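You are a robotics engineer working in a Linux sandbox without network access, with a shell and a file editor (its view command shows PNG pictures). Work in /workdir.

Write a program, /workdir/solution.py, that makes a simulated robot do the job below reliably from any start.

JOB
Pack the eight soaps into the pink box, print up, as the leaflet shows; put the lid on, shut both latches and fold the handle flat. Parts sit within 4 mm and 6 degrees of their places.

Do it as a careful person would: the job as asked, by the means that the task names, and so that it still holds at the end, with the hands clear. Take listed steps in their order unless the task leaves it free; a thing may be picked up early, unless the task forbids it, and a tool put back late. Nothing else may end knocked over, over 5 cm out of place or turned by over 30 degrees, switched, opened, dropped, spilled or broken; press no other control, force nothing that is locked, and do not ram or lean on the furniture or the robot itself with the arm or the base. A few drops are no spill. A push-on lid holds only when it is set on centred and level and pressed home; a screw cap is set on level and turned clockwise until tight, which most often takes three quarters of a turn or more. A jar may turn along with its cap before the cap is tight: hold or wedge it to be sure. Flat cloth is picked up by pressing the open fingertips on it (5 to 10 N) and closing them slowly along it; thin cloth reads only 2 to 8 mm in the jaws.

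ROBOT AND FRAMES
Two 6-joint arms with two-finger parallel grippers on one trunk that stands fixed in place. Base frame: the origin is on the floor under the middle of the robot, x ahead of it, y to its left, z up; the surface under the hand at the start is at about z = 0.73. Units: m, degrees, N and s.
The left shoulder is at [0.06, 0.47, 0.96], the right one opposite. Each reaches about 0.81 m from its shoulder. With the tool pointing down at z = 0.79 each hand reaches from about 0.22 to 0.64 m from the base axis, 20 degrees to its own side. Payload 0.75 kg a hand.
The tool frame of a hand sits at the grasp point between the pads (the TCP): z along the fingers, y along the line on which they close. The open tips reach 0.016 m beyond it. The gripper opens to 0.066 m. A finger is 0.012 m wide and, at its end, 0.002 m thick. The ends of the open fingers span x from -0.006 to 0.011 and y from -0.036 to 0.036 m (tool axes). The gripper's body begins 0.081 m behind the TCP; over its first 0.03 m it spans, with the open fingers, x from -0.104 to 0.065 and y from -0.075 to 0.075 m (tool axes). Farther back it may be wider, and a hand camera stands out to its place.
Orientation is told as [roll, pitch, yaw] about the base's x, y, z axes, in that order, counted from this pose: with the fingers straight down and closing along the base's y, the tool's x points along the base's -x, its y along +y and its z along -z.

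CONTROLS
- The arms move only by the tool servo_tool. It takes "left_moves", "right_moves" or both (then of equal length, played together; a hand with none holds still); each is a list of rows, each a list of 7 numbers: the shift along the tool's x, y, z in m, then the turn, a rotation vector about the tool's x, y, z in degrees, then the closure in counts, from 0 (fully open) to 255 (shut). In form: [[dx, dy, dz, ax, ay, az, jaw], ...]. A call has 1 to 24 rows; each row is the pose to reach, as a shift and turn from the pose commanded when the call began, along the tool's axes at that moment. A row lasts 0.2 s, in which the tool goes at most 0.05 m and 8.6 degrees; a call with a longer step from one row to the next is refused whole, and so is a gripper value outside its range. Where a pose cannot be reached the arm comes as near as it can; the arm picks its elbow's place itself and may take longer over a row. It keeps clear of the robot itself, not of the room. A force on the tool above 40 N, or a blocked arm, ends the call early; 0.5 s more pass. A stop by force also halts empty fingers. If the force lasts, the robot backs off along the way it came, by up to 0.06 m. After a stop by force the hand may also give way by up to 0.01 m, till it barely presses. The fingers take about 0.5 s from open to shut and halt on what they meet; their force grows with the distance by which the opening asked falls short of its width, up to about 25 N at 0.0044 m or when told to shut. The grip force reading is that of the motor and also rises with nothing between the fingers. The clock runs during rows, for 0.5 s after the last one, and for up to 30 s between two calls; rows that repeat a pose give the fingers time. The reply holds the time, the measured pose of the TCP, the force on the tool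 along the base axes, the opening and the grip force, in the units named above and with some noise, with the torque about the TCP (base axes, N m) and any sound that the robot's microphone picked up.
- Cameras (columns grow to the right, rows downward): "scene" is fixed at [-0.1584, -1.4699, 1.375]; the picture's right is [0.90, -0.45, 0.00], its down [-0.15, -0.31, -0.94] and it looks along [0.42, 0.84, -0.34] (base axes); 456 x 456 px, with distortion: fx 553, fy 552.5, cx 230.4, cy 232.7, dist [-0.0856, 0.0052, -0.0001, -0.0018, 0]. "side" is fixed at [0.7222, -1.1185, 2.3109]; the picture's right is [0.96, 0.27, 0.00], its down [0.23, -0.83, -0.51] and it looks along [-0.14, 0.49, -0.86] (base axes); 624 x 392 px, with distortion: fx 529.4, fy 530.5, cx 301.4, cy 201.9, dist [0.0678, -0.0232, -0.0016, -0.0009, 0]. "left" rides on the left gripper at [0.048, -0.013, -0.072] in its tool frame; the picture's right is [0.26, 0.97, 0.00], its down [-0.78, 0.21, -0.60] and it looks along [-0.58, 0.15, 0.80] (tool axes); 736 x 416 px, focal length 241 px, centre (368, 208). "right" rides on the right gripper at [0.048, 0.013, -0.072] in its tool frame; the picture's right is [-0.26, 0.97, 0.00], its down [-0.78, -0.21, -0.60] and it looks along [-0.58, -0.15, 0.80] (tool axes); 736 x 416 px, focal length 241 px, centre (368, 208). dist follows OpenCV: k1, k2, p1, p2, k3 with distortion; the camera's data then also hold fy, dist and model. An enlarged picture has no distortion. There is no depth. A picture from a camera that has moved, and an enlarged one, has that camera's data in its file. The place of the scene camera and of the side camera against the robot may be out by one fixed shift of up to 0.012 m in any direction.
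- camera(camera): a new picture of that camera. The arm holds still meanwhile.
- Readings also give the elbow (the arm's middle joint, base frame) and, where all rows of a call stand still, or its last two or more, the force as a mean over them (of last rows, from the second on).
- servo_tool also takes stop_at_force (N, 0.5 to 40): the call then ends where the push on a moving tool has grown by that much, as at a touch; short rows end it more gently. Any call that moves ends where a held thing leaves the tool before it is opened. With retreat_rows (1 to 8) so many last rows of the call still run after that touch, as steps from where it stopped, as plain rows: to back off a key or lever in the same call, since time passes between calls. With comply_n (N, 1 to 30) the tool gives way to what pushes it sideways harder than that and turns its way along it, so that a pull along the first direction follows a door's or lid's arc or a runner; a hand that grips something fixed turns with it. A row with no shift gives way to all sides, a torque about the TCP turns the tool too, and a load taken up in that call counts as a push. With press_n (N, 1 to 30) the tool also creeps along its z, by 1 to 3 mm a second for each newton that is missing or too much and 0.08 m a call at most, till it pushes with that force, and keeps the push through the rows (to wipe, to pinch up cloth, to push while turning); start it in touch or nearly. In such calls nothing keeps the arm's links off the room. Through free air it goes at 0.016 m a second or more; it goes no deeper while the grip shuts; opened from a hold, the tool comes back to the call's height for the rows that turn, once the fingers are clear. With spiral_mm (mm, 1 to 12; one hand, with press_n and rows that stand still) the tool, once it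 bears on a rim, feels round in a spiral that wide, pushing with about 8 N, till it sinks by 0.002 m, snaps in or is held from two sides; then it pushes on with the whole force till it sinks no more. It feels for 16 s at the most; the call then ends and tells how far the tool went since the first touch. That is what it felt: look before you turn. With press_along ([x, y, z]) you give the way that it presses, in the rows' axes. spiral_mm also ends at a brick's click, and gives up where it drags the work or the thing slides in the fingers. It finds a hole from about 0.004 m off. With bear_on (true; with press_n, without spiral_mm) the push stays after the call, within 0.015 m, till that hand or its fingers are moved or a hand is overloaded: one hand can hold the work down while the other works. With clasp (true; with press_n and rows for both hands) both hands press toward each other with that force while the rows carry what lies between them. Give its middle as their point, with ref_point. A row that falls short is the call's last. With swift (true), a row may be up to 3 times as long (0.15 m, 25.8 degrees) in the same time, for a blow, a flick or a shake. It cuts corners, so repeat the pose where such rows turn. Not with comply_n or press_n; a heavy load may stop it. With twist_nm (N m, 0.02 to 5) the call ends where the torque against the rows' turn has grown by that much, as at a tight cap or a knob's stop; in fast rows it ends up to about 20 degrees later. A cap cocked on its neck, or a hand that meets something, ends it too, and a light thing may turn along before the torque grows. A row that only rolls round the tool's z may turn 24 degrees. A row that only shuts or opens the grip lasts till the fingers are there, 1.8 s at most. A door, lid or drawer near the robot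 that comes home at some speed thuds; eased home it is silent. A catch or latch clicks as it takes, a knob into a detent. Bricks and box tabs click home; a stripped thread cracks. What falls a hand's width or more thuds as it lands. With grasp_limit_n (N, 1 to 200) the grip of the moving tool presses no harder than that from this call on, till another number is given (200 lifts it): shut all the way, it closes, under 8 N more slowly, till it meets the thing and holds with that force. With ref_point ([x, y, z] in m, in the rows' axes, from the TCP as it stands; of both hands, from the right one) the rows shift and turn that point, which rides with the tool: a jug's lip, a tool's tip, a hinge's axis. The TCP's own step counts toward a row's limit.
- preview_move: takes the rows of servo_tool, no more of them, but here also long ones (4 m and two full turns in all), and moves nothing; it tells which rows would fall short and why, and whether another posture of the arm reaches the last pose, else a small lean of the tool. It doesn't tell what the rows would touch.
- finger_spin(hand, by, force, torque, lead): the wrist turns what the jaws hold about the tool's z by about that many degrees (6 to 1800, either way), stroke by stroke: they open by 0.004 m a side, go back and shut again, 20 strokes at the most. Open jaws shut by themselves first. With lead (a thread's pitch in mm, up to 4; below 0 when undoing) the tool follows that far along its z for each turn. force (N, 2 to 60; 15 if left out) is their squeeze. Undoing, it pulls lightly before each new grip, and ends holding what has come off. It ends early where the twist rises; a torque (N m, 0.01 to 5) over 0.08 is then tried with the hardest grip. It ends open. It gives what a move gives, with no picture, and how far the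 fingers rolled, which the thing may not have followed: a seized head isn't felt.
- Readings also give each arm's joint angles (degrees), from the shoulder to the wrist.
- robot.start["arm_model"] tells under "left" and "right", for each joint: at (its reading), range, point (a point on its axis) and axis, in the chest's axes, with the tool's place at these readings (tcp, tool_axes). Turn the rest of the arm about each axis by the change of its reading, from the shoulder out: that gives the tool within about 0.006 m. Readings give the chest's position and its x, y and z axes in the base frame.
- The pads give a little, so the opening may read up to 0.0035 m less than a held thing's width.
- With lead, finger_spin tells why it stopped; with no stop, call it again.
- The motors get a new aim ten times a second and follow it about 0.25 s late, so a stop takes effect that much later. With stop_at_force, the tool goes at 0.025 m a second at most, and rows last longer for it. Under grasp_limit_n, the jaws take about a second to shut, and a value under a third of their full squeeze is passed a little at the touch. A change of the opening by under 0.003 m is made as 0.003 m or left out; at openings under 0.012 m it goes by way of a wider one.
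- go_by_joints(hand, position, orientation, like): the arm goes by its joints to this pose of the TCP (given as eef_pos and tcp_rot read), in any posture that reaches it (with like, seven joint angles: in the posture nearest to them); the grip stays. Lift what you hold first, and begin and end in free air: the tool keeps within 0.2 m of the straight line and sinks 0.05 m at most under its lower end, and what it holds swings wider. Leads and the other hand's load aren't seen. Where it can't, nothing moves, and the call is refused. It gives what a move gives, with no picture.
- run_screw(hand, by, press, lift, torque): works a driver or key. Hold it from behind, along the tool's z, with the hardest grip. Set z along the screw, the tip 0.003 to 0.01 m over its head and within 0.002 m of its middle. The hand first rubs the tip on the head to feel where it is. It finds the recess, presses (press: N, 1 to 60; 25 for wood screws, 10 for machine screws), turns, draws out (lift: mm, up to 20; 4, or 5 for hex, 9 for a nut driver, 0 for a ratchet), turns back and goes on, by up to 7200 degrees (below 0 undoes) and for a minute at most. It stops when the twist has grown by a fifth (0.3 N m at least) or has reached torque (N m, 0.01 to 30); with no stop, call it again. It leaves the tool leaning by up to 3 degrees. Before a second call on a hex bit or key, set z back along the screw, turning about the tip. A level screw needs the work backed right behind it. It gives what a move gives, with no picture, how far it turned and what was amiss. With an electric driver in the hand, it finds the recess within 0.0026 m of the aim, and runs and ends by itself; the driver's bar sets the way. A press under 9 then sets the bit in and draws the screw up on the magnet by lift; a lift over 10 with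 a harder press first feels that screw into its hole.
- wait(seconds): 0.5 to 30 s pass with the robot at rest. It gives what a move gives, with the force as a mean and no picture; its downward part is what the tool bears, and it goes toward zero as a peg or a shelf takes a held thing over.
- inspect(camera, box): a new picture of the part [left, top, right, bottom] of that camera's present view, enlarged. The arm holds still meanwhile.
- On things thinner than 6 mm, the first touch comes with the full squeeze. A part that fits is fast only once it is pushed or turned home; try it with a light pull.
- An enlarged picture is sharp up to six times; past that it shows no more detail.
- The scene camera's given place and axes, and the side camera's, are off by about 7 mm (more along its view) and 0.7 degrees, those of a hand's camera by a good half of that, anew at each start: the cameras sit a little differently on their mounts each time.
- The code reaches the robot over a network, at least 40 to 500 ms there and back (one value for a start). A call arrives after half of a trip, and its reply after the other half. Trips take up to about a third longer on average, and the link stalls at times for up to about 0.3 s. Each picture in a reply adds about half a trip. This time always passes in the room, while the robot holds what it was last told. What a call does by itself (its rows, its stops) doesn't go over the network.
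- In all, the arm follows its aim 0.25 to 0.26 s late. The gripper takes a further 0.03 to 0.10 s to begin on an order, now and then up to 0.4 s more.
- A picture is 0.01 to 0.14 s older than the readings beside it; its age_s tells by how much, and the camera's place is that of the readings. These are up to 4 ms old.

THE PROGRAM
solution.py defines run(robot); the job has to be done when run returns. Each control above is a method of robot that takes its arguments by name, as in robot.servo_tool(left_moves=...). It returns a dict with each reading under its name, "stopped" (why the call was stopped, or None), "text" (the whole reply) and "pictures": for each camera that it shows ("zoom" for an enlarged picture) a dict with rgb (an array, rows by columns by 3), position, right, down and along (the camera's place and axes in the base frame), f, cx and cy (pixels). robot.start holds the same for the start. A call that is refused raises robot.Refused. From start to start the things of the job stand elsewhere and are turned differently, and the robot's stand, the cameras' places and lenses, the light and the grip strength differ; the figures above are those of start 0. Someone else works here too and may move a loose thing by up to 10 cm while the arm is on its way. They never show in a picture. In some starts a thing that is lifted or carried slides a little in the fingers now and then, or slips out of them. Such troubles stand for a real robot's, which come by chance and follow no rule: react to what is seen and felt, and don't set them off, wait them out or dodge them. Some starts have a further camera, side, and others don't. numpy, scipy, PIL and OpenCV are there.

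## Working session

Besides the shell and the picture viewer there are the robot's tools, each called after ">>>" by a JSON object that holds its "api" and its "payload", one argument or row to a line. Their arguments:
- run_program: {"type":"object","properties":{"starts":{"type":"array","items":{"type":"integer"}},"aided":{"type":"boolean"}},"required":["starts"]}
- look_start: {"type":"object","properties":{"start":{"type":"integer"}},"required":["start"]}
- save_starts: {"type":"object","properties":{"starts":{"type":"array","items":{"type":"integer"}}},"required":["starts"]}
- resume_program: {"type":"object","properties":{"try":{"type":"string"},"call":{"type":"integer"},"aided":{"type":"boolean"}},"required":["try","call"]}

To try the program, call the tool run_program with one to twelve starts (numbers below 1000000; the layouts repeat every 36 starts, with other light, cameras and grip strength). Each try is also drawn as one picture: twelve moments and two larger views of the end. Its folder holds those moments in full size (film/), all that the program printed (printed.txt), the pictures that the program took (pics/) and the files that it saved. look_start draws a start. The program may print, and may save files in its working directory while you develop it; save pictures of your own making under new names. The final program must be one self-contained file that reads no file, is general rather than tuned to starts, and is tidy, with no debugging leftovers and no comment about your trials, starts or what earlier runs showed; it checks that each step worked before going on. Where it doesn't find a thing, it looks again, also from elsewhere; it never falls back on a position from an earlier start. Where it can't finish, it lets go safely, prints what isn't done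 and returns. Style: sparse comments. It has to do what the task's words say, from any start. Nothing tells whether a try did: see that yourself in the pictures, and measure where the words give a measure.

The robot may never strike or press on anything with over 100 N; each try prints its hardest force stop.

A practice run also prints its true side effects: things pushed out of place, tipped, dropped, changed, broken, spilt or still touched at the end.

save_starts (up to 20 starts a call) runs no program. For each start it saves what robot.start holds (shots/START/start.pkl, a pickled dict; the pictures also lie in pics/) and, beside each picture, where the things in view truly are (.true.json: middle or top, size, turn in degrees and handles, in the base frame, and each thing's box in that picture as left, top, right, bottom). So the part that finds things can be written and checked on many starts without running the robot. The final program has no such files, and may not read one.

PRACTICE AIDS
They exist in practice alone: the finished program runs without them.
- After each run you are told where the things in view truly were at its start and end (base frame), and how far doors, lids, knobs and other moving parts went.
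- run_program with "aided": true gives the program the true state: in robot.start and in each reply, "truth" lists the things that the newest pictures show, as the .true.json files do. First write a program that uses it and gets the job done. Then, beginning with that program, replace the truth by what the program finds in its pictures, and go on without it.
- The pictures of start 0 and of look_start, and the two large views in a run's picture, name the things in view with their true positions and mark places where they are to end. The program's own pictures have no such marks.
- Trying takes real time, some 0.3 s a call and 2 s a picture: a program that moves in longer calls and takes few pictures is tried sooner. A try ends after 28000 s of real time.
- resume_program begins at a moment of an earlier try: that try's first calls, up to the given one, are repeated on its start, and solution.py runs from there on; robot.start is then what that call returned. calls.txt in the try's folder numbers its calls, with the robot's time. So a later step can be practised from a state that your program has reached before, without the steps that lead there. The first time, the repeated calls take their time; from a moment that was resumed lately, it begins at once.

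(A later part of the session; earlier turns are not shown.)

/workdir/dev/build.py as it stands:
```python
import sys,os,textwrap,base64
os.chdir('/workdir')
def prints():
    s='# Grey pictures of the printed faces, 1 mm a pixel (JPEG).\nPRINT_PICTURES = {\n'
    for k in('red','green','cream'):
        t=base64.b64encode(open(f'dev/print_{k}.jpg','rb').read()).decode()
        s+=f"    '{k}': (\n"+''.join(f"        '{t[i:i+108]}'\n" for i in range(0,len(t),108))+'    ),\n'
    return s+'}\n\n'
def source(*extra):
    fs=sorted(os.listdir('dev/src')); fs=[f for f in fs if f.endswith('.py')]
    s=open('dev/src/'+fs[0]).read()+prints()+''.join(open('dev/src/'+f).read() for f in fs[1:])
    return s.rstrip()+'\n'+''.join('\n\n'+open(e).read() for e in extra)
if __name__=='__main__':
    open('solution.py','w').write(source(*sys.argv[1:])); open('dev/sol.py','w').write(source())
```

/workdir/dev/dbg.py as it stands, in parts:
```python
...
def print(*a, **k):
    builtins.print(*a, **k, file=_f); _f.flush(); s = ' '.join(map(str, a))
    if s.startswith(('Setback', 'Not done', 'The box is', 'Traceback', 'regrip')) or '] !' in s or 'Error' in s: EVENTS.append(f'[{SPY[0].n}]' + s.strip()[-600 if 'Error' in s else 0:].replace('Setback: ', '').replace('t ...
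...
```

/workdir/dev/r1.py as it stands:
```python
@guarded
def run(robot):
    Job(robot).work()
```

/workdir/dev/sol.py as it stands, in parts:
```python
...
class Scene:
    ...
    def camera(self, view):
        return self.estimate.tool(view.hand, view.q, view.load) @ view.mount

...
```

View /workdir/pics/m.png

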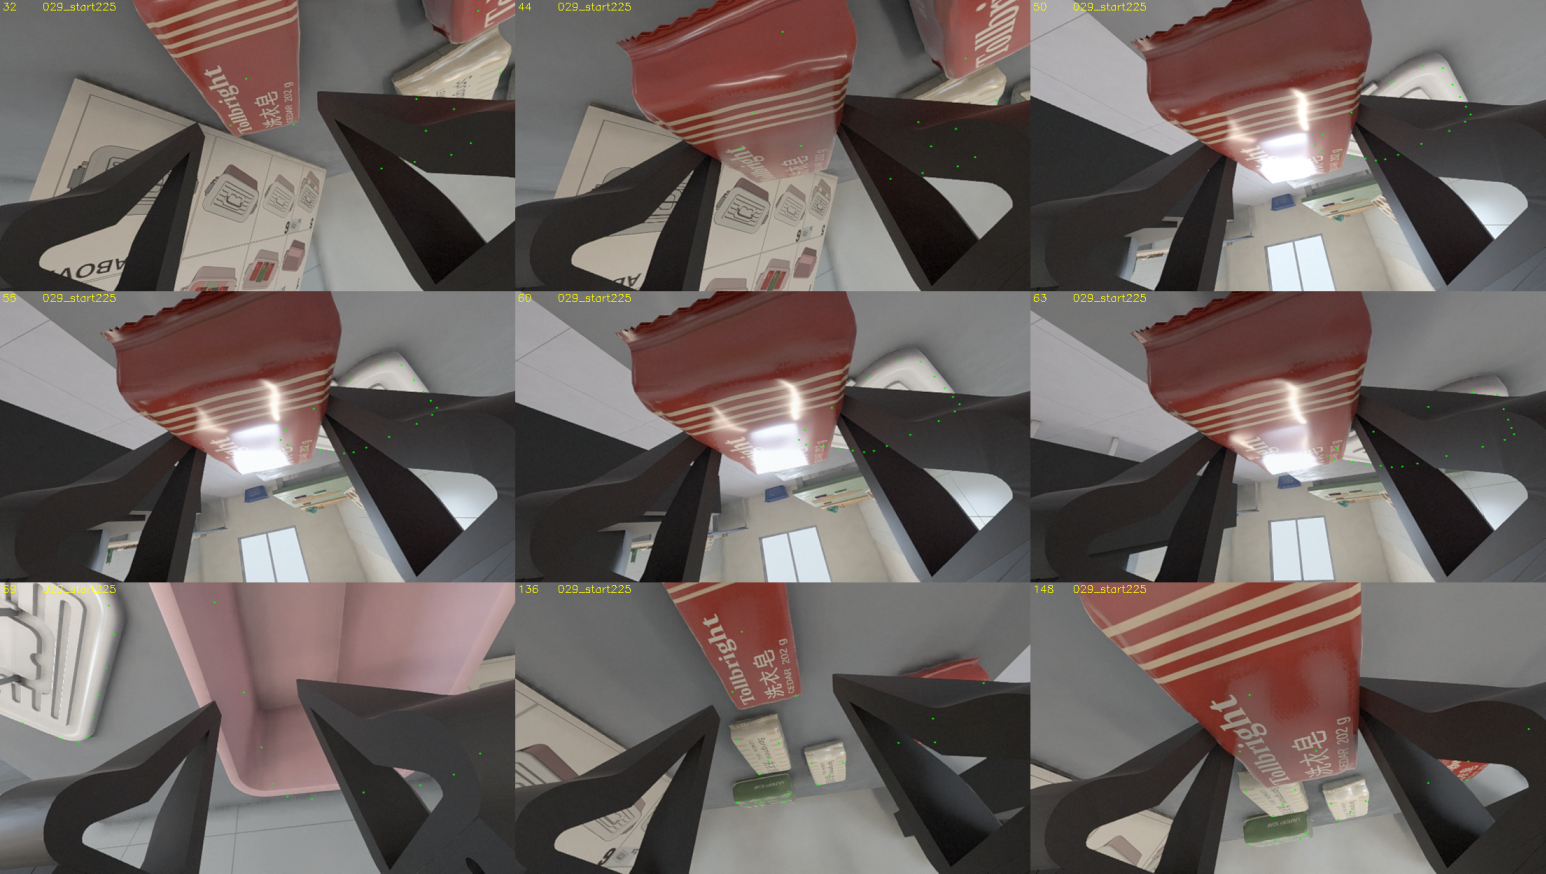

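```bash
cd /workdir/dev; ls ../runs/029_start225/film ../runs/029_start225/*.pkl | head -30; cat r7.py; cat > r9.py <<'EOF'
@guarded
def run(robot):
    r = robot.wait(seconds=0.5)
    builtins.print(robot.start['text'][:1500])
    for c in ('scene', 'side'):
        try:
            robot.camera(camera=c)
            if c == 'scene': robot.inspect(camera=c, box=[60, 100, 300, 340])
        except Exception as e: builtins.print(e)
EOF
cd ..; python dev/build.py dev/dbg.py dev/r9.py
```

```text
../runs/029_start225/go.pkl
../runs/029_start225/log.pkl
../runs/029_start225/s112.pkl
../runs/029_start225/s133.pkl
../runs/029_start225/s178.pkl
../runs/029_start225/s237.pkl
../runs/029_start225/s28.pkl
../runs/029_start225/s282.pkl
../runs/029_start225/s349.pkl
../runs/029_start225/s392.pkl
../runs/029_start225/s463.pkl
../runs/029_start225/s507.pkl
../runs/029_start225/s545.pkl
../runs/029_start225/s549.pkl
../runs/029_start225/s589.pkl
../runs/029_start225/s645.pkl
../runs/029_start225/s685.pkl
../runs/029_start225/s719.pkl

../runs/029_start225/film:
00_0s.png
01_37s.png
02_81s.png
03_128s.png
04_179s.png
05_254s.png
06_364s.png
07_501s.png
08_693s.png
09_810s.png
def true_soap(job, p):
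    job.robot.camera(camera='scene')
    s = [t for t in job.robot.truth if t['name'] == 'soap pack']
    t = min(s, key=lambda t: norm(np.array(t['centre'][:2]) - p[:2]))
    return t['centre'], t['yaw'], t['tilt']
@guarded
def run(robot):
    job = resumed(robot, '/workdir/runs/024_start104/s219.pkl')
    soap = min((s for s in job.soaps if not s.packed), key=lambda s: norm(job.pose(s)[:2, 3] - [0.61, -0.007]))
    for hand, tilt, aside, roll, along in (('left', 50, -25, 0, -0.008), ('left', 42, 0, 0, -0.008), ('right', 45, 0, 90, 0.0), ('right', 38, 0, 0, 0.008), ('left', 45, 0, -90, 0), ('right', 50, 25, 90, 0), ('right', 45, 0, 0, 0), ('right', 35, 0, 0, 0)):
        T = job.pose(soap); away = T[:3, 3] - SHOULDER[hand]; heading = np.arctan2(away[1], away[0]) / DEG + aside
        gap = 0.043 * np.cos(tilt * DEG) if roll else 0.02
        grip = turn('z', heading - yaw_of(T)) @ shift(-along) @ turn('y', -tilt) @ DOWN @ turn('z', roll)
        tip = TIP @ shift(0, np.sign(grip[2, 1]) * gap / 2) if roll else TIP
        hold = Hold('drag', hand, grip @ inv(tip), 1, gap)
        print('=== variant', hand, tilt, aside, roll, along, job.arms[hand].joints_for(T @ hold.grip).round())
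        try:
            arm, T = job.approach(soap, hold, 0.035)
            arm.line(up(0.012) @ T, learn=True)
            arm.press(T, 7); arm.press(up(arm.miss(T)[2]) @ T, 14)
            p = job.pose(soap)[:3, 3]; height = arm.miss(T)[2]
            print('pressing', (arm.miss(T) * 1000).round(1), arm.force, arm.gap, true_soap(job, p))
            back = -unit(away * [1, 1, 0])
            for d in (0.01, 0.02, 0.01, -0.004):
                arm.press(up(height) @ pose(d * back) @ T, 14)
                print('dragging', d, (arm.miss(T) * 1000).round(1), arm.force, true_soap(job, p))
                if arm.miss(T)[2] < height - 0.006: break
            arm.line(HOVER @ up(height - arm.miss(T)[2]) @ arm.tool)
            job.glance(arm, soap, arm.tool)
        except Setback as e:
            print('Setback', e); job.recover(); job.search([soap])
```

>>> {"api": "resume_program", "payload": {
  "try": "029_start225",
  "call": 46,
  "aided": true
}}

```text
start 225: the program ran to its end; ended at 82 s after 4 calls; force stops 1, the hardest at 49 N; side effects: tote pack is still touched; tote is still touched; picture: runs/030_start225/film.png
truly, at the start (base frame, m): storage box middle [0.572, -0.27, 0.805], turned -179.0 degrees; soap pack middle [0.301, 0.121, 0.747], turned -84.0 degrees; soap pack middle [0.464, -0.001, 0.747], turned -87.0 degrees; soap pack middle [0.486, 0.145, 0.745], turned 92.0 degrees; soap pack middle [0.316, -0.146, 0.752], turned 38.0 degrees; soap pack middle [0.52, 0.291, 0.752], turned 5.0 degrees; soap pack middle [0.386, 0.005, 0.747], turned -88.0 degrees; soap pack middle [0.578, -0.018, 0.747], turned -123.0 degrees; soap pack middle [0.399, 0.228, 0.745], turned 97.0 degrees; soap box lid middle [0.488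, -0.667, 0.741], turned -51.0 degrees; pink box right latch middle [0.416, -0.271, 0.841], turned to 168.0 degrees (shut 0.0, open 168.0)
truly, at the end (base frame, m): storage box middle [0.523, -0.304, 0.806], turned 179.0 degrees; soap pack middle [0.301, 0.121, 0.747], turned -84.0 degrees; soap pack middle [0.464, -0.001, 0.747], turned -87.0 degrees; soap pack middle [0.486, 0.145, 0.745], turned 92.0 degrees; soap pack middle [0.316, -0.146, 0.752], turned 38.0 degrees; soap pack middle [0.52, 0.291, 0.752], turned 5.0 degrees; soap pack middle [0.386, 0.005, 0.747], turned -88.0 degrees; soap pack middle [0.321, -0.424, 0.808], turned 87.0 degrees; soap pack middle [0.399, 0.228, 0.745], turned 97.0 degrees; soap box lid middle [0.488, -0.667, 0.741], turned -51.0 degrees; pink box right latch middle [0.367, -0.303, 0.842], turned to 168.0 degrees (shut 0.0, open 168.0); soap lid carry handle middle [0.489, -0.667, 0.773], turned to 90.0 degrees (shut 0.0, open 90.0)
truly, parts that move: pink box right latch turns from 0 (shut) to 168 (open) degrees: 168 at the start, 168 to 168 on the way, 168 at the end; soap lid carry handle turns from 0 (shut) to 90 (open) degrees: 90 at the start, 90 to 90 on the way, 90 at the end
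time_s: 81.0
left_eef_pos: [0.303, 0.4226, 1.0467]
left_tcp_rot: [1.0, -1.8, -11.8]
left_contact_force: [0.3, -0.2, 0.9]
left_ft_torque: [0.05, 0.0, 0.04]
left_finger_gap: 0.0661
left_grip_force: 0.0
left_joint angles: [11.8, -22.2, 0.0, 114.8, -1.0, 85.6, 0.1]
left_elbow: [0.0029, 0.4819, 1.2599]
right_eef_pos: [0.3197, -0.4148, 0.8156]
right_tcp_rot: [7.0, -26.7, -95.3]
right_contact_force: [-2.3, -0.3, 7.1]
right_ft_torque: [0.57, -0.8, 0.08]
right_finger_gap: 0.0574
right_grip_force: 33.3
right_joint angles: [30.9, 11.4, 0.0, 134.9, -34.3, 49.7, 150.8]
right_elbow: [0.1609, -0.4101, 1.2421]
right joints allow a turn about the tool's z of: [20.0, -320.0]
chest position: [-0.0002, 0.0001, 0.9599]
chest axes: [[1.0, 0.0, 0.0002], [0.0, 1.0, -0.0001], [-0.0002, 0.0001, 1.0]]
stops so far: 1, the hardest at 49 N
stopped in row 24 (right hand): the force on the tool passed its limit at 49 N (the readings are from after the stop); the commanded pose is now the measured one
 wall 40
```

```bash
cd /workdir; ls; ls dev dev/src; wc -l dev/src/*; ls runs/030_start225 runs/030_start225/pics; python dev/build.py dev/dbg.py dev/r1.py; wc solution.py
```

```text
dev
layouts.py
pics
plotlay.py
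runs
shots
solution.py
start0
dev:
an5.py
base0.py
build.py
dbg.py
e2.py
e3.py
e4.py
e5.py
e50.py
e51.py
e52.py
e53.py
e54.py
e55.py
e6.py
ed1.py
ed2.py
ed3.py
ends.pkl
ends.py
ends2.pkl
ends3.pkl
finger.pkl
fitbox.py
fitbox2.py
fitfinger.py
fitkin.py
fitleaf.py
fitlid.py
handles.pkl
kinerr.pkl
ld.py
lg.py
lidviews.pkl
lt.py
mkprint.py
mont.py
off.py
print_cream.jpg
print_cream.png
print_green.jpg
print_green.png
print_red.jpg
print_red.png
probe_rows.pkl
pv.py
r1.py
r2.py
r3.py
r4.py
r5.py
r6.py
r7.py
r8.py
r9.py
reach.py
replay.py
sol.py
src
src_022
src_024
src_026
src_028
src_bak1
sub.py
t17.py
t18.py
t19.py
t20.py
t21.py
t22.py
t23.py
t24.py
t25.py
t26.py
t27.py
t28.py
t29.py
t30.py
t31.py
t32.py
t33.py
t34.py
t35.py
t36.py
t37.py
t38.py
t39.py
t40.py
t41.py
t42.py
t43.py
t44.py
t45.py
t46.py
t50.py
t51.py
t52.py
t53.py
t54.py
t55.py
t56.py
t57.py
t58.py
t59.py
t60.py
t61.py
t62.py
t63.py
t64.py
t65.py
t66.py
t67.py
t68.py
t69.py
t70.py
t71.py
t_box.py
t_latch.py
t_latch2.py
t_lid.py
t_plan.py
t_reach.py
t_regrip.py

dev/src:
a_core.py
b_vision.py
c_world.py
d_room.py
e_arm.py
f_plan.py
g_look.py
h_handle.py
i_pack.py
j_close.py
k_run.py
   208 dev/src/a_core.py
   394 dev/src/b_vision.py
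    98 dev/src/c_world.py
    73 dev/src/d_room.py
   209 dev/src/e_arm.py
   228 dev/src/f_plan.py
   303 dev/src/g_look.py
   214 dev/src/h_handle.py
   179 dev/src/i_pack.py
   287 dev/src/j_close.py
    44 dev/src/k_run.py
  2237 total
runs/030_start225:
calls.txt
film
film.png
go.pkl
log.pkl
log.txt
pics
printed.txt
solution.py

runs/030_start225/pics:
061_scene.json
061_scene.png
062_zoom.json
062_zoom.png
063_side.json
063_side.png
  2397  14321 123741 solution.py
```

```bash
cd /workdir/dev; cat src/a_core.py src/d_room.py src/e_arm.py
```

```text
"""Pack eight soaps into the pink box, put the lid on, shut the latches, fold the handle."""
import base64
import itertools

import cv2
import numpy as np
from scipy.spatial.transform import Rotation

# ---------------------------------------------------------------- poses (4 x 4, or stacks of them)

DEG = np.pi / 180
TABLE = 0.73


def pose(p=(0, 0, 0), R=np.eye(3)):
    p, R = np.asarray(p, float), np.asarray(R)
    T = np.zeros(np.broadcast_shapes(p.shape[:-1], R.shape[:-2]) + (4, 4))
    T[..., :3, :3], T[..., :3, 3], T[..., 3, 3] = R, p, 1
    return T


def shift(x=0.0, y=0.0, z=0.0):
    return pose(np.stack(np.broadcast_arrays(x, y, z), -1))


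def up(height):
    return shift(z=height)


def turn(axis, degrees):
    c, s = np.cos(degrees * DEG), np.sin(degrees * DEG)
    i, j = ((1, 2), (2, 0), (0, 1))['xyz'.index(axis)]
    T = np.tile(np.eye(4), np.shape(c) + (1, 1))
    T[..., i, i], T[..., i, j], T[..., j, i], T[..., j, j] = c, -s, s, c
    return T


def flat(x, y, yaw, z=TABLE):
    return shift(x, y, z) @ turn('z', yaw)


def inv(T):
    R = np.swapaxes(T[..., :3, :3], -1, -2)
    return pose(-(R @ T[..., :3, 3:])[..., 0], R)


def apply(T, points):
    return np.asarray(points) @ np.swapaxes(T[..., :3, :3], -1, -2) + T[..., None, :3, 3]


def from_twist(twist):
    """Shift in m, then rotation vector in radians."""
    return pose(twist[..., :3], Rotation.from_rotvec(twist[..., 3:]).as_matrix())


def to_twist(T):
    return np.concatenate([T[..., :3, 3], Rotation.from_matrix(T[..., :3, :3]).as_rotvec()], -1)


def adjoint(T):
    R = T[:3, :3]
    return np.block([[R, np.cross(T[:3, 3], R.T).T], [np.zeros((3, 3)), R]])


def between(A, B, parts):
    """Poses at these parts of the straight way from A to B."""
    return A @ from_twist(np.outer(parts, to_twist(inv(A) @ B)))


def yaw_of(T):
    return np.arctan2(T[..., 1, 0], T[..., 0, 0]) / DEG


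def tilt_of(T):
    return np.arccos(np.clip(T[..., 2, 2], -1, 1)) / DEG


def wrap(degrees, period=360):
    return (degrees + period / 2) % period - period / 2


def norm(v):
    return np.linalg.norm(v, axis=-1)


def unit(v):
    return v / (norm(v)[..., None] + 1e-12)


def spread(metres, degrees):
    return np.array([metres] * 3 + [degrees * DEG] * 3)


def grid(*axes):
    return np.stack(np.meshgrid(*axes, indexing='ij'), -1).reshape(-1, len(axes))


# ---------------------------------------------------------------- the robot

HANDS = ('right', 'left')
SHOULDER = {'left': np.array([0.06, 0.47, 0.96]), 'right': np.array([0.06, -0.47, 0.96])}
UPPER_ARM, FOREARM, HAND = 0.3059, 0.3, 0.2
# Joints: azimuth, upper arm elevation, elbow bend, forearm roll, wrist bend, wrist roll.
JOINT_LOW = np.array([-110, 8, 6, -170, 10, -171])
JOINT_HIGH = np.array([110, 135, 150, 170, 123, 171])
STIFFNESS = np.array([3.3, 3.3, 0.65, 0.65])  # N m a degree, from the upper arm to the wrist bend
DOWN = pose(R=np.diag([-1.0, 1.0, -1.0]))
TIP = shift(0.0035, 0, 0.0156)
OPEN = 0.066


def joint_frames(hand, q):
    T, frames = pose(SHOULDER[hand]), []
    angles = np.moveaxis(q * [1, -1, 1, 1, 1, 1], -1, 0)
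    for axis, angle, length in zip('zyyxyx', angles, (0, UPPER_ARM, FOREARM, 0, 0, HAND)):
        T = T @ turn(axis, angle)
        frames.append(T)
        T = T @ shift(length)
    return frames + [T @ turn('y', 90)]


def forward(hand, q):
    return joint_frames(hand, q)[-1]


def joints(hand, T):
    """Joint angles for a tool pose; beyond reach the elbow bend turns negative."""
    wrist = T[..., :3, 3] - HAND * T[..., :3, 2] - SHOULDER[hand]
    cos = (norm(wrist) ** 2 - UPPER_ARM ** 2 - FOREARM ** 2) / (2 * UPPER_ARM * FOREARM)
    bend = np.arccos(np.clip(cos, -1, 1))
    azimuth = np.arctan2(wrist[..., 1], wrist[..., 0]) / DEG
    rise = (np.arctan2(wrist[..., 2], norm(wrist[..., :2]))
            + np.arctan2(FOREARM * np.sin(bend), UPPER_ARM + FOREARM * np.cos(bend))) / DEG
    M = inv(turn('z', azimuth) @ turn('y', bend / DEG - rise)) @ T @ turn('y', -90)
    return np.stack([azimuth, rise, bend / DEG - 100 * np.maximum(cos - 1, 0),
                     np.arctan2(M[..., 1, 0], -M[..., 2, 0]) / DEG,
                     np.arccos(np.clip(M[..., 0, 0], -1, 1)) / DEG,
                     np.arctan2(M[..., 0, 1], M[..., 0, 2]) / DEG], -1)


def joint_margin(q):
    return np.minimum(q - JOINT_LOW, JOINT_HIGH - q).min(-1)


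def gravity_torques(hand, q, load):
    frames = joint_frames(hand, q)
    elbow, wrist, tool = (frames[i][..., :3, 3] for i in (2, 4, 6))
    gripper = (wrist + tool) / 2 - 0.01 * frames[6][..., :3, 0]
    torques = []
    for i, axis in ((1, 1), (2, 1), (3, 0), (4, 1)):
        masses = ((elbow, 1.0 * (i < 2)), (wrist, 1.0 * (i < 3)), (gripper, 0.9), (tool, load))
        moment = sum(mass * (place - frames[i][..., :3, 3]) for place, mass in masses)
        torques.append((np.cross(moment, [0, 0, -9.8]) * frames[i][..., :3, axis]).sum(-1))
    return np.stack(torques, -1) * [-1, 1, 1, 1]


def bearing_down(hand, q):
    """How far each joint's command has to lead it for the tool to press down with one newton."""
    extra = np.zeros(q.shape)
    extra[..., 1:5] = (gravity_torques(hand, q, 1 / 9.8) - gravity_torques(hand, q, 0)) / STIFFNESS
    return extra


def finger_points(gap, heights=(0, 0.01, 0.02, 0.035, 0.057, 0.067)):
    """Corners of one finger's cross-sections at these heights over its tip, in the tool frame."""
    return np.array([[x, gap / 2 + y, 0.0156 - h] for h in heights
                     for x in (-0.0011 - 0.38 * h, 0.0079 + 0.21 * h + 0.3 * max(h - 0.035, 0))
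                     for y in (0.09 * h, min(0.0023 + 0.42 * h, 0.028))])


# ---------------------------------------------------------------- the things

SOAP = {'red': np.array([0.113, 0.058, 0.035]), 'green': np.array([0.121, 0.060, 0.044]),
        'cream': np.array([0.113, 0.056, 0.030])}
NAMES = {kind: kind + ' soap' * (kind in SOAP) for kind in (*SOAP, 'box', 'lid', 'leaflet')}
MASS = {'red': 0.202, 'green': 0.28, 'cream': 0.165, 'lid': 0.2}

# The box's frame lies in the middle of its foot, the lid's in the middle of its lower edge,
# a soap's in the middle of its printed face; x runs along each. Outlines are half length,
# half width and corner radius.
BOX_HEIGHT, BOX_FLOOR, SKIRT = 0.15, 0.003, 0.0157
RIM_OUT, RIM_IN = np.array([0.1462, 0.095, 0.0384]), np.array([0.1354, 0.084, 0.0287])
FOOT_OUT, FOOT_IN = np.array([0.1157, 0.0666, 0.021]), np.array([0.1141, 0.0647, 0.019])
BRACKET = np.array([0.1606, 0.0459, 0.137])
LID_OUT, LID_SEAT = np.array([0.1513, 0.1, 0.0425]), 0.139


def outline_distance(points, outline):
    q = np.abs(points[..., :2]) - outline[..., :2] + outline[..., 2:]
    return norm(np.maximum(q, 0)) + np.minimum(q.max(-1), 0) - outline[..., 2]


def outline_points(outline, z, along=18, across=8, corner=5):
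    """Points and outward normals round a rounded rectangle."""
    a, b, r = outline
    angles = (np.arange(4 * corner) + 0.5) / corner * np.pi / 2
    rows = [[np.sign(c) * (a - r) + r * c, np.sign(s) * (b - r) + r * s, z, c, s, 0]
            for c, s in zip(np.cos(angles), np.sin(angles))]
    for s in (1, -1):
        rows += [[t * (a - r), s * b, z, 0, s, 0] for t in np.linspace(-1, 1, along)]
        rows += [[s * a, t * (b - r), z, s, 0, 0] for t in np.linspace(-1, 1, across)]
    return np.hsplit(np.array(rows), 2)


def block_corners(low, high):
    return grid(*zip(low, high))


# ---------------------------------------------------------------- clearances

# Each thing as upright prisms: half length, half width, corner radius, bottom, top.
PRISMS = {kind: [(length / 2 + 0.004, width / 2, 0.002, -height, 0)] for kind, (length, width, height) in SOAP.items()}
PRISMS['lid'] = [(*LID_OUT, 0, 0.021), (0.161, 0.038, 0, 0, 0.018), (0.058, 0.005, 0, 0, 0.057)]
PRISMS['box'] = [(0.123, 0.073, 0.026, 0, 0.048), (0.134, 0.083, 0.032, 0.055, 0.13), (*RIM_OUT, 0.132, BOX_HEIGHT),
                 (0.165, 0.046, 0, 0.095, 0.14)]
PRISMS['leaflet'] = [(0.08, 0.215, 0, 0, 0.3)]
LEANING = turn('y', 27) @ shift(0.08)


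def prism_points(a, b, r, bottom, top):
    ring = outline_points((a, b, r), 0, int(2 * a / 0.03) + 2, int(2 * b / 0.03) + 2, 2 if r > 0.01 else 1)[0]
    inner = grid(*(np.linspace(-c, c, int(2 * c / 0.05) + 2)[1:-1] for c in (a, b)), [bottom])
    return np.vstack([ring + [0, 0, bottom], ring + [0, 0, top], inner])


BODY = {kind: np.vstack([prism_points(*prism) for prism in prisms]) for kind, prisms in PRISMS.items()}
# With what the box overhangs, and the room that the lid needs to be lifted.
SPACE = {**BODY, 'box': np.vstack([BODY['box'], BODY['box'][BODY['box'][:, 2] > 0.135] * [1, 1, 0.1]]),
         'lid': np.vstack([BODY['lid'], prism_points(0.161, 0.038, 0, 0.1, 0.135), prism_points(*LID_OUT, 0.1, 0.135)])}


def gripper_points(gap):
    # Lower edges of the finger rail and of the two cameras: x, y and height over the tips.
    edges = (((-0.018, 0.02, 0.09), (-0.018, 0.075, 0.09), 5), ((0.018, 0.02, 0.09), (0.018, 0.075, 0.09), 5),
             ((0.018, 0.075, 0.115), (-0.018, 0.075, 0.115), 2), ((0.05, 0.016, 0.089), (0.065, 0.016, 0.101), 2),
             ((0.065, 0.016, 0.115), (0.065, 0.016, 0.13), 2), ((-0.102, 0.022, 0.111), (-0.06, 0.022, 0.131), 5),
             ((-0.111, 0.022, 0.132), (-0.09, 0.022, 0.155), 2), ((0.032, 0.025, 0.14), (0.032, 0.025, 0.26), 4),
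             ((-0.032, 0.025, 0.16), (-0.032, 0.025, 0.26), 3))
    body = np.vstack([np.linspace(*edge) for edge in edges]) * [1, 1, -1] + [0, 0, TIP[2, 3]]
    half = np.vstack([finger_points(gap), body])
    return np.vstack([half, half * [1, -1, 1]])


def gaps(layout, points):
    """The least distance of each cloud of points to each thing of a layout {thing: pose}."""
    result = []
    for thing, T in layout.items():
        local = apply(inv(T), points)
        least = 1.0
        for *outline, bottom, top in PRISMS[thing.kind]:
            out = outline_distance(local, np.array(outline))
            over = np.maximum(bottom - local[..., 2], local[..., 2] - top)
            distance = np.hypot(np.maximum(out, 0), np.maximum(over, 0)) + np.minimum(np.maximum(out, over), 0)
            least = np.minimum(least, distance.min(-1))
        result.append(least)
    return np.stack(result, -1)


def body_gap(hand, q, points):
    """The least distance of the tool's points to the two steps round the robot's base that it keeps out of."""
    x, _, z = np.moveaxis(apply(forward(hand, q), points), -1, 0)
    return np.minimum(np.maximum(x - 0.17, z - 0.84), np.maximum(x - 0.15, z - 0.92)).min(-1)


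def wall_gap(points):
    """The least distance to the walls of each cloud of points that reaches into the box, in the box's frame."""
    height = np.minimum(points[..., 2:] / BOX_HEIGHT, 1)
    inside = -outline_distance(points, FOOT_IN + height * (RIM_IN - FOOT_IN))
    over = points[..., 2] - BOX_HEIGHT
    return np.where((inside > 0) & (over > 0), np.hypot(inside, over), np.maximum(inside, over)).min(-1)


def without(layout, *things):
    return {thing: T for thing, T in layout.items() if thing not in things}


def grip_pose(tilt, offset=0.0, depth=0.014):
    """The tool in a thing's frame: tips this far along x and under the top, pointing toward x by tilt."""
    return shift(offset, 0, -depth) @ turn('y', -tilt) @ DOWN @ inv(TIP)


# ---------------------------------------------------------------- moving an arm

# How far each joint's command has to lead it, going up and going down, and how much that varies.
LEAD = np.array([[0.2, 1.6, 0.5, 0.1, 0.2, 0.4], [-0.2, -0.6, -0.4, -0.5, -0.3, -0.1]])
LEAD_RANGE = np.array([1.1, 1.5, 1.3, 1.5, 1.0, 1.3])


class Setback(Exception):
    """A step didn't work, or found things changed."""


def camera_mount(hand):
    side = 1 if hand == 'right' else -1
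    axes = [[-0.256 * side, 0.9667, 0], [-0.7758, -0.2054 * side, -0.5966], [-0.5768, -0.1528 * side, 0.8025]]
    return pose((0.0483, 0.0129 * side, -0.0722), Rotation.from_matrix(np.transpose(axes)).as_matrix())


def camera_place(picture):
    return pose(picture['position'], np.c_[picture['right'], picture['down'], picture['along']])


class Arm:
    def __init__(self, robot, hand, estimate):
        self.robot, self.hand, self.estimate = robot, hand, estimate
        self.mount, self.balance = camera_mount(hand), 1.0
        self.held, self.grasp, self.opening, self.clicked = None, None, OPEN, False
        self.lead, self.adrift = LEAD.copy(), False
        self.read(robot.start)
        self.command, self.learnt_at, self.given_mount = self.q, self.q, camera_mount(hand)
        self.given_mount[:, 3] = (inv(forward(hand, self.q)) @ camera_place(robot.start['pictures'][hand]))[:, 3]

    @property
    def load(self):
        return MASS[self.held.kind] if self.held else 0.0

    @property
    def tool(self):
        return self.estimate.tool(self.hand, self.q, self.load)

    @property
    def pressed(self):
        return norm(self.force) > 15

    def joints_for(self, T):
        return self.estimate.joints(self.hand, T, self.load)

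    def points(self):
        own = gripper_points(self.gap)
        return np.vstack([own, apply(self.grasp, BODY[self.held.kind])]) if self.held else own

    def room(self, T, layout):
        """The least distance of the hand at T to the things and to the robot's body."""
        return min(gaps(layout, apply(T, self.points())).min(), body_gap(self.hand, self.joints_for(T), self.points()))

    def read(self, reply):
        R = Rotation.from_euler('xyz', reply[self.hand + '_tcp_rot'], degrees=True).as_matrix()
        self.q = joints(self.hand, pose(reply[self.hand + '_eef_pos'], R @ DOWN[:3, :3]))
        self.gap, self.posture = reply[self.hand + '_finger_gap'], reply[self.hand + '_joint angles']
        self.force = np.array(reply[self.hand + '_contact_force'])
        self.clicked |= 'click' in reply.get('text', '')
        self.adrift |= 'out of reach' in reply.get('text', '')

    def play(self, commands, **options):
        """Runs through these commanded joint angles, one a row."""
        jaw = float(np.clip(255 * (1 - self.opening / OPEN), 0, 255))
        for first in range(0, len(commands), 24):
            part = np.array(commands[first:first + 24])
            steps = to_twist(inv(forward(self.hand, self.command)) @ forward(self.hand, part)) / spread(1, 1)
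            reply = self.robot.servo_tool(**{self.hand + '_moves': [[*map(float, s), jaw] for s in steps]}, **options)
            self.read(reply)
            self.command = part[-1]
            if reply['stopped'] or np.abs(self.command - self.q).max() > 25:
                self.command = self.q
                raise Setback(f'the {self.hand} arm was stopped')

    def take_bearings(self):
        """Rows count from the commanded pose, which is no longer known once a row has fallen short."""
        T = forward(self.hand, self.q)
        angles = Rotation.from_matrix((T @ DOWN)[:3, :3]).as_euler('xyz', degrees=True)
        self.command, self.adrift = self.q, False
        self.read(self.robot.go_by_joints(hand=self.hand, position=T[:3, 3].tolist(), orientation=angles.tolist(),
                                          like=list(self.posture)))

    def rows(self, corners, step, dwell=False):
        """Rows through these joint angles that ease in and out of each."""
        rows, corners = [], np.clip(corners, JOINT_LOW + [0, 1, 0, 0, 0, 0], JOINT_HIGH + 2)
        for a, b in zip([self.command, *corners], corners):
            for n in itertools.count(1):
                parts = np.linspace(0, 1, n + 1)
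                way = a + np.outer(0.3 * parts + 0.35 * (1 - np.cos(np.pi * parts)), b - a)
                T = forward(self.hand, way)
                moves = to_twist(inv(T[:-1]) @ T[1:])
                if norm(moves[:, :3]).max() < step and norm(moves[:, 3:]).max() < min(8, 250 * step) * DEG:
                    break
            rows += list(way[1:]) + [b] * dwell
        return rows + [b] * (not dwell)

    def go(self, way, step=0.02, learn=True, dwell=False):
        """Moves through these joint readings, leading each joint by what its friction takes."""
        way, commands = [self.q, *way], [self.command]
        for a, b in zip(way, way[1:]):
            lead = np.where(np.abs(b - a) > 0.06, np.where(b > a, *self.lead), commands[-1] - b)
            commands.append(b + lead)
        self.play(self.rows(commands[1:], step, dwell))
        if learn and not (self.pressed or self.adrift):
            change = way[-1] - way[-2]
            correction = 0.8 * (self.command - self.q - np.where(change > 0, *self.lead))
            used = np.array([change > 0.06, change < -0.06])
            # Far from where they were learnt, both leads of a joint are off alike.
            self.lead += correction * (used | (used.any(0) & (np.abs(self.q - self.learnt_at).max() > 12)))
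            self.lead, self.learnt_at = np.clip(self.lead, LEAD - LEAD_RANGE, LEAD + LEAD_RANGE), self.q

    def press(self, T, force):
        """Moves to a pose on a surface, bearing down on it with this force."""
        q = self.joints_for(T)
        extra = force * bearing_down(self.hand, q)
        rising = np.where(np.abs(q - self.q) > 1, q > self.q, extra > 0)
        self.play(self.rows([q + extra + np.where(rising, *self.lead)], 0.01))

    def line(self, *targets, step=0.02, learn=False):
        """Moves straight to each of these true poses in turn."""
        way = []
        for a, b in zip([self.tool, *targets], targets):
            count = int(norm(a[:3, 3] - b[:3, 3]) / 0.04) + 1
            way += list(self.joints_for(between(a, b, np.arange(1, count + 1) / count)))
        if joint_margin(np.array(way)).min() < -3:
            raise Setback(f'the {self.hand} arm cannot reach')
        self.go(way, step, learn)

    def miss(self, T, point=TIP):
        """How far this point of the tool is from where it would be at T, in base axes."""
        return (self.tool @ point)[:3, 3] - (T @ point)[:3, 3]

    def settle(self, T, point=TIP, across=0.0008, upright=0.003, tries=6):
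        """Brings a point of the tool onto its place; the other joints make up for the sticky shoulder."""
        for _ in range(tries):
            miss, turned = self.miss(T, point), norm(to_twist(inv(T) @ self.tool)[3:]) / DEG
            if norm(miss[:2]) < across and abs(miss[2]) < upright and turned < 1.2:
                return True
            if self.pressed:
                break
            wanted = self.joints_for(T)
            at = self.estimate.tool(self.hand, wanted + np.eye(7)[:, 1:] * 0.01, self.load) @ point
            J = np.c_[at[1:, :3, 3] - at[0, :3, 3], to_twist(inv(at[0]) @ at[1:])[:, 3:]].T / 0.01
            J /= np.array([across, across, upright, *[1.2 * DEG] * 3])[:, None]
            error, best = self.q - wanted, None
            for free in itertools.product((False, True), repeat=6):
                free, left = np.array(free), error.copy()
                if free.any():
                    left[free] = -np.linalg.lstsq(J[:, free], J[:, ~free] @ error[~free], rcond=None)[0]
                scatter = norm(J.T) * [0.05, 0.25, 0.12, 0.15, 0.12, 0.15] * free
                cost = norm(J @ left) ** 2 + norm(scatter) ** 2
                if best is None or cost < best[0]:
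                    best = cost, wanted + left
            if np.abs(best[1] - self.q).max() <= 0.06:
                break
            self.go([best[1]])
        return norm(self.miss(T, point)[:2]) < 2 * across

    def raised(self, q, height):
        T = shift(z=height) @ forward(self.hand, q)
        wrist = T[:3, 3] - HAND * T[:3, 2] - SHOULDER[self.hand]
        room = np.sqrt(0.595 ** 2 - wrist[2] ** 2)
        T[:2, 3] -= unit(wrist[:2]) * max(norm(wrist[:2]) - room, 0)
        return np.clip(joints(self.hand, T), JOINT_LOW, JOINT_HIGH) if height else q

    def travel(self, T, layout):
        """Goes to T by the lowest way that clears the things of the layout."""
        goal, points, best = self.joints_for(T), self.points(), None
        if joint_margin(goal) < -3:
            raise Setback(f'the {self.hand} arm cannot reach')
        for up, down in sorted(itertools.product((0, 0.03, 0.06, 0.1, 0.14, 0.19, 0.25), repeat=2), key=sum):
            corners = [self.q, self.raised(self.q, up), self.raised(goal, down), goal]
            way = np.vstack([np.linspace(a, b, int(np.abs(b - a).max() / 2.5) + 2) for a, b in zip(corners, corners[1:])])
            tools = self.estimate.tool(self.hand, way, self.load)
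            clouds = apply(tools, points)
            room = np.c_[gaps(layout, clouds), clouds[..., 2].min(1) - TABLE, body_gap(self.hand, way, points)]
            need = 0.025
            for end in (0, -1):
                away = norm(clouds - clouds[end])[:, ::8].max(1) - np.abs(tools[:, 2, 3] - tools[end, 2, 3])
                need = np.minimum(need, room[end] - 0.002 + 0.3 * np.maximum(away - 0.03, 0)[:, None])
            slack = (room - need).min()
            if best is None or slack > best[0]:
                best = slack, [b for a, b in zip(corners, corners[1:]) if b is not a]
            if slack >= 0:
                break
        if best[0] < -0.02:
            raise Setback(f'the {self.hand} arm finds no clear way')
        if self.adrift:
            self.take_bearings()
        self.go(best[1], 0.03 if self.held else 0.045, dwell=True)

    def fingers(self, opening, **options):
        self.opening = opening
        self.play([self.command] * 3, **options)

    def picture(self):
        for _ in range(3):
            before = self.tool
            picture = self.robot.camera(camera=self.hand)['pictures'][self.hand]
            self.q = joints(self.hand, camera_place(picture) @ inv(self.given_mount))
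            if (np.abs(to_twist(inv(before) @ self.tool)) < spread(0.0007, 0.2)).all():
                break
        view = View(picture, self.balance)
        view.hand, view.q, view.load, view.mount = self.hand, self.q, self.load, self.mount
        self.estimate.follow(self.hand, self.q)
        return view
```

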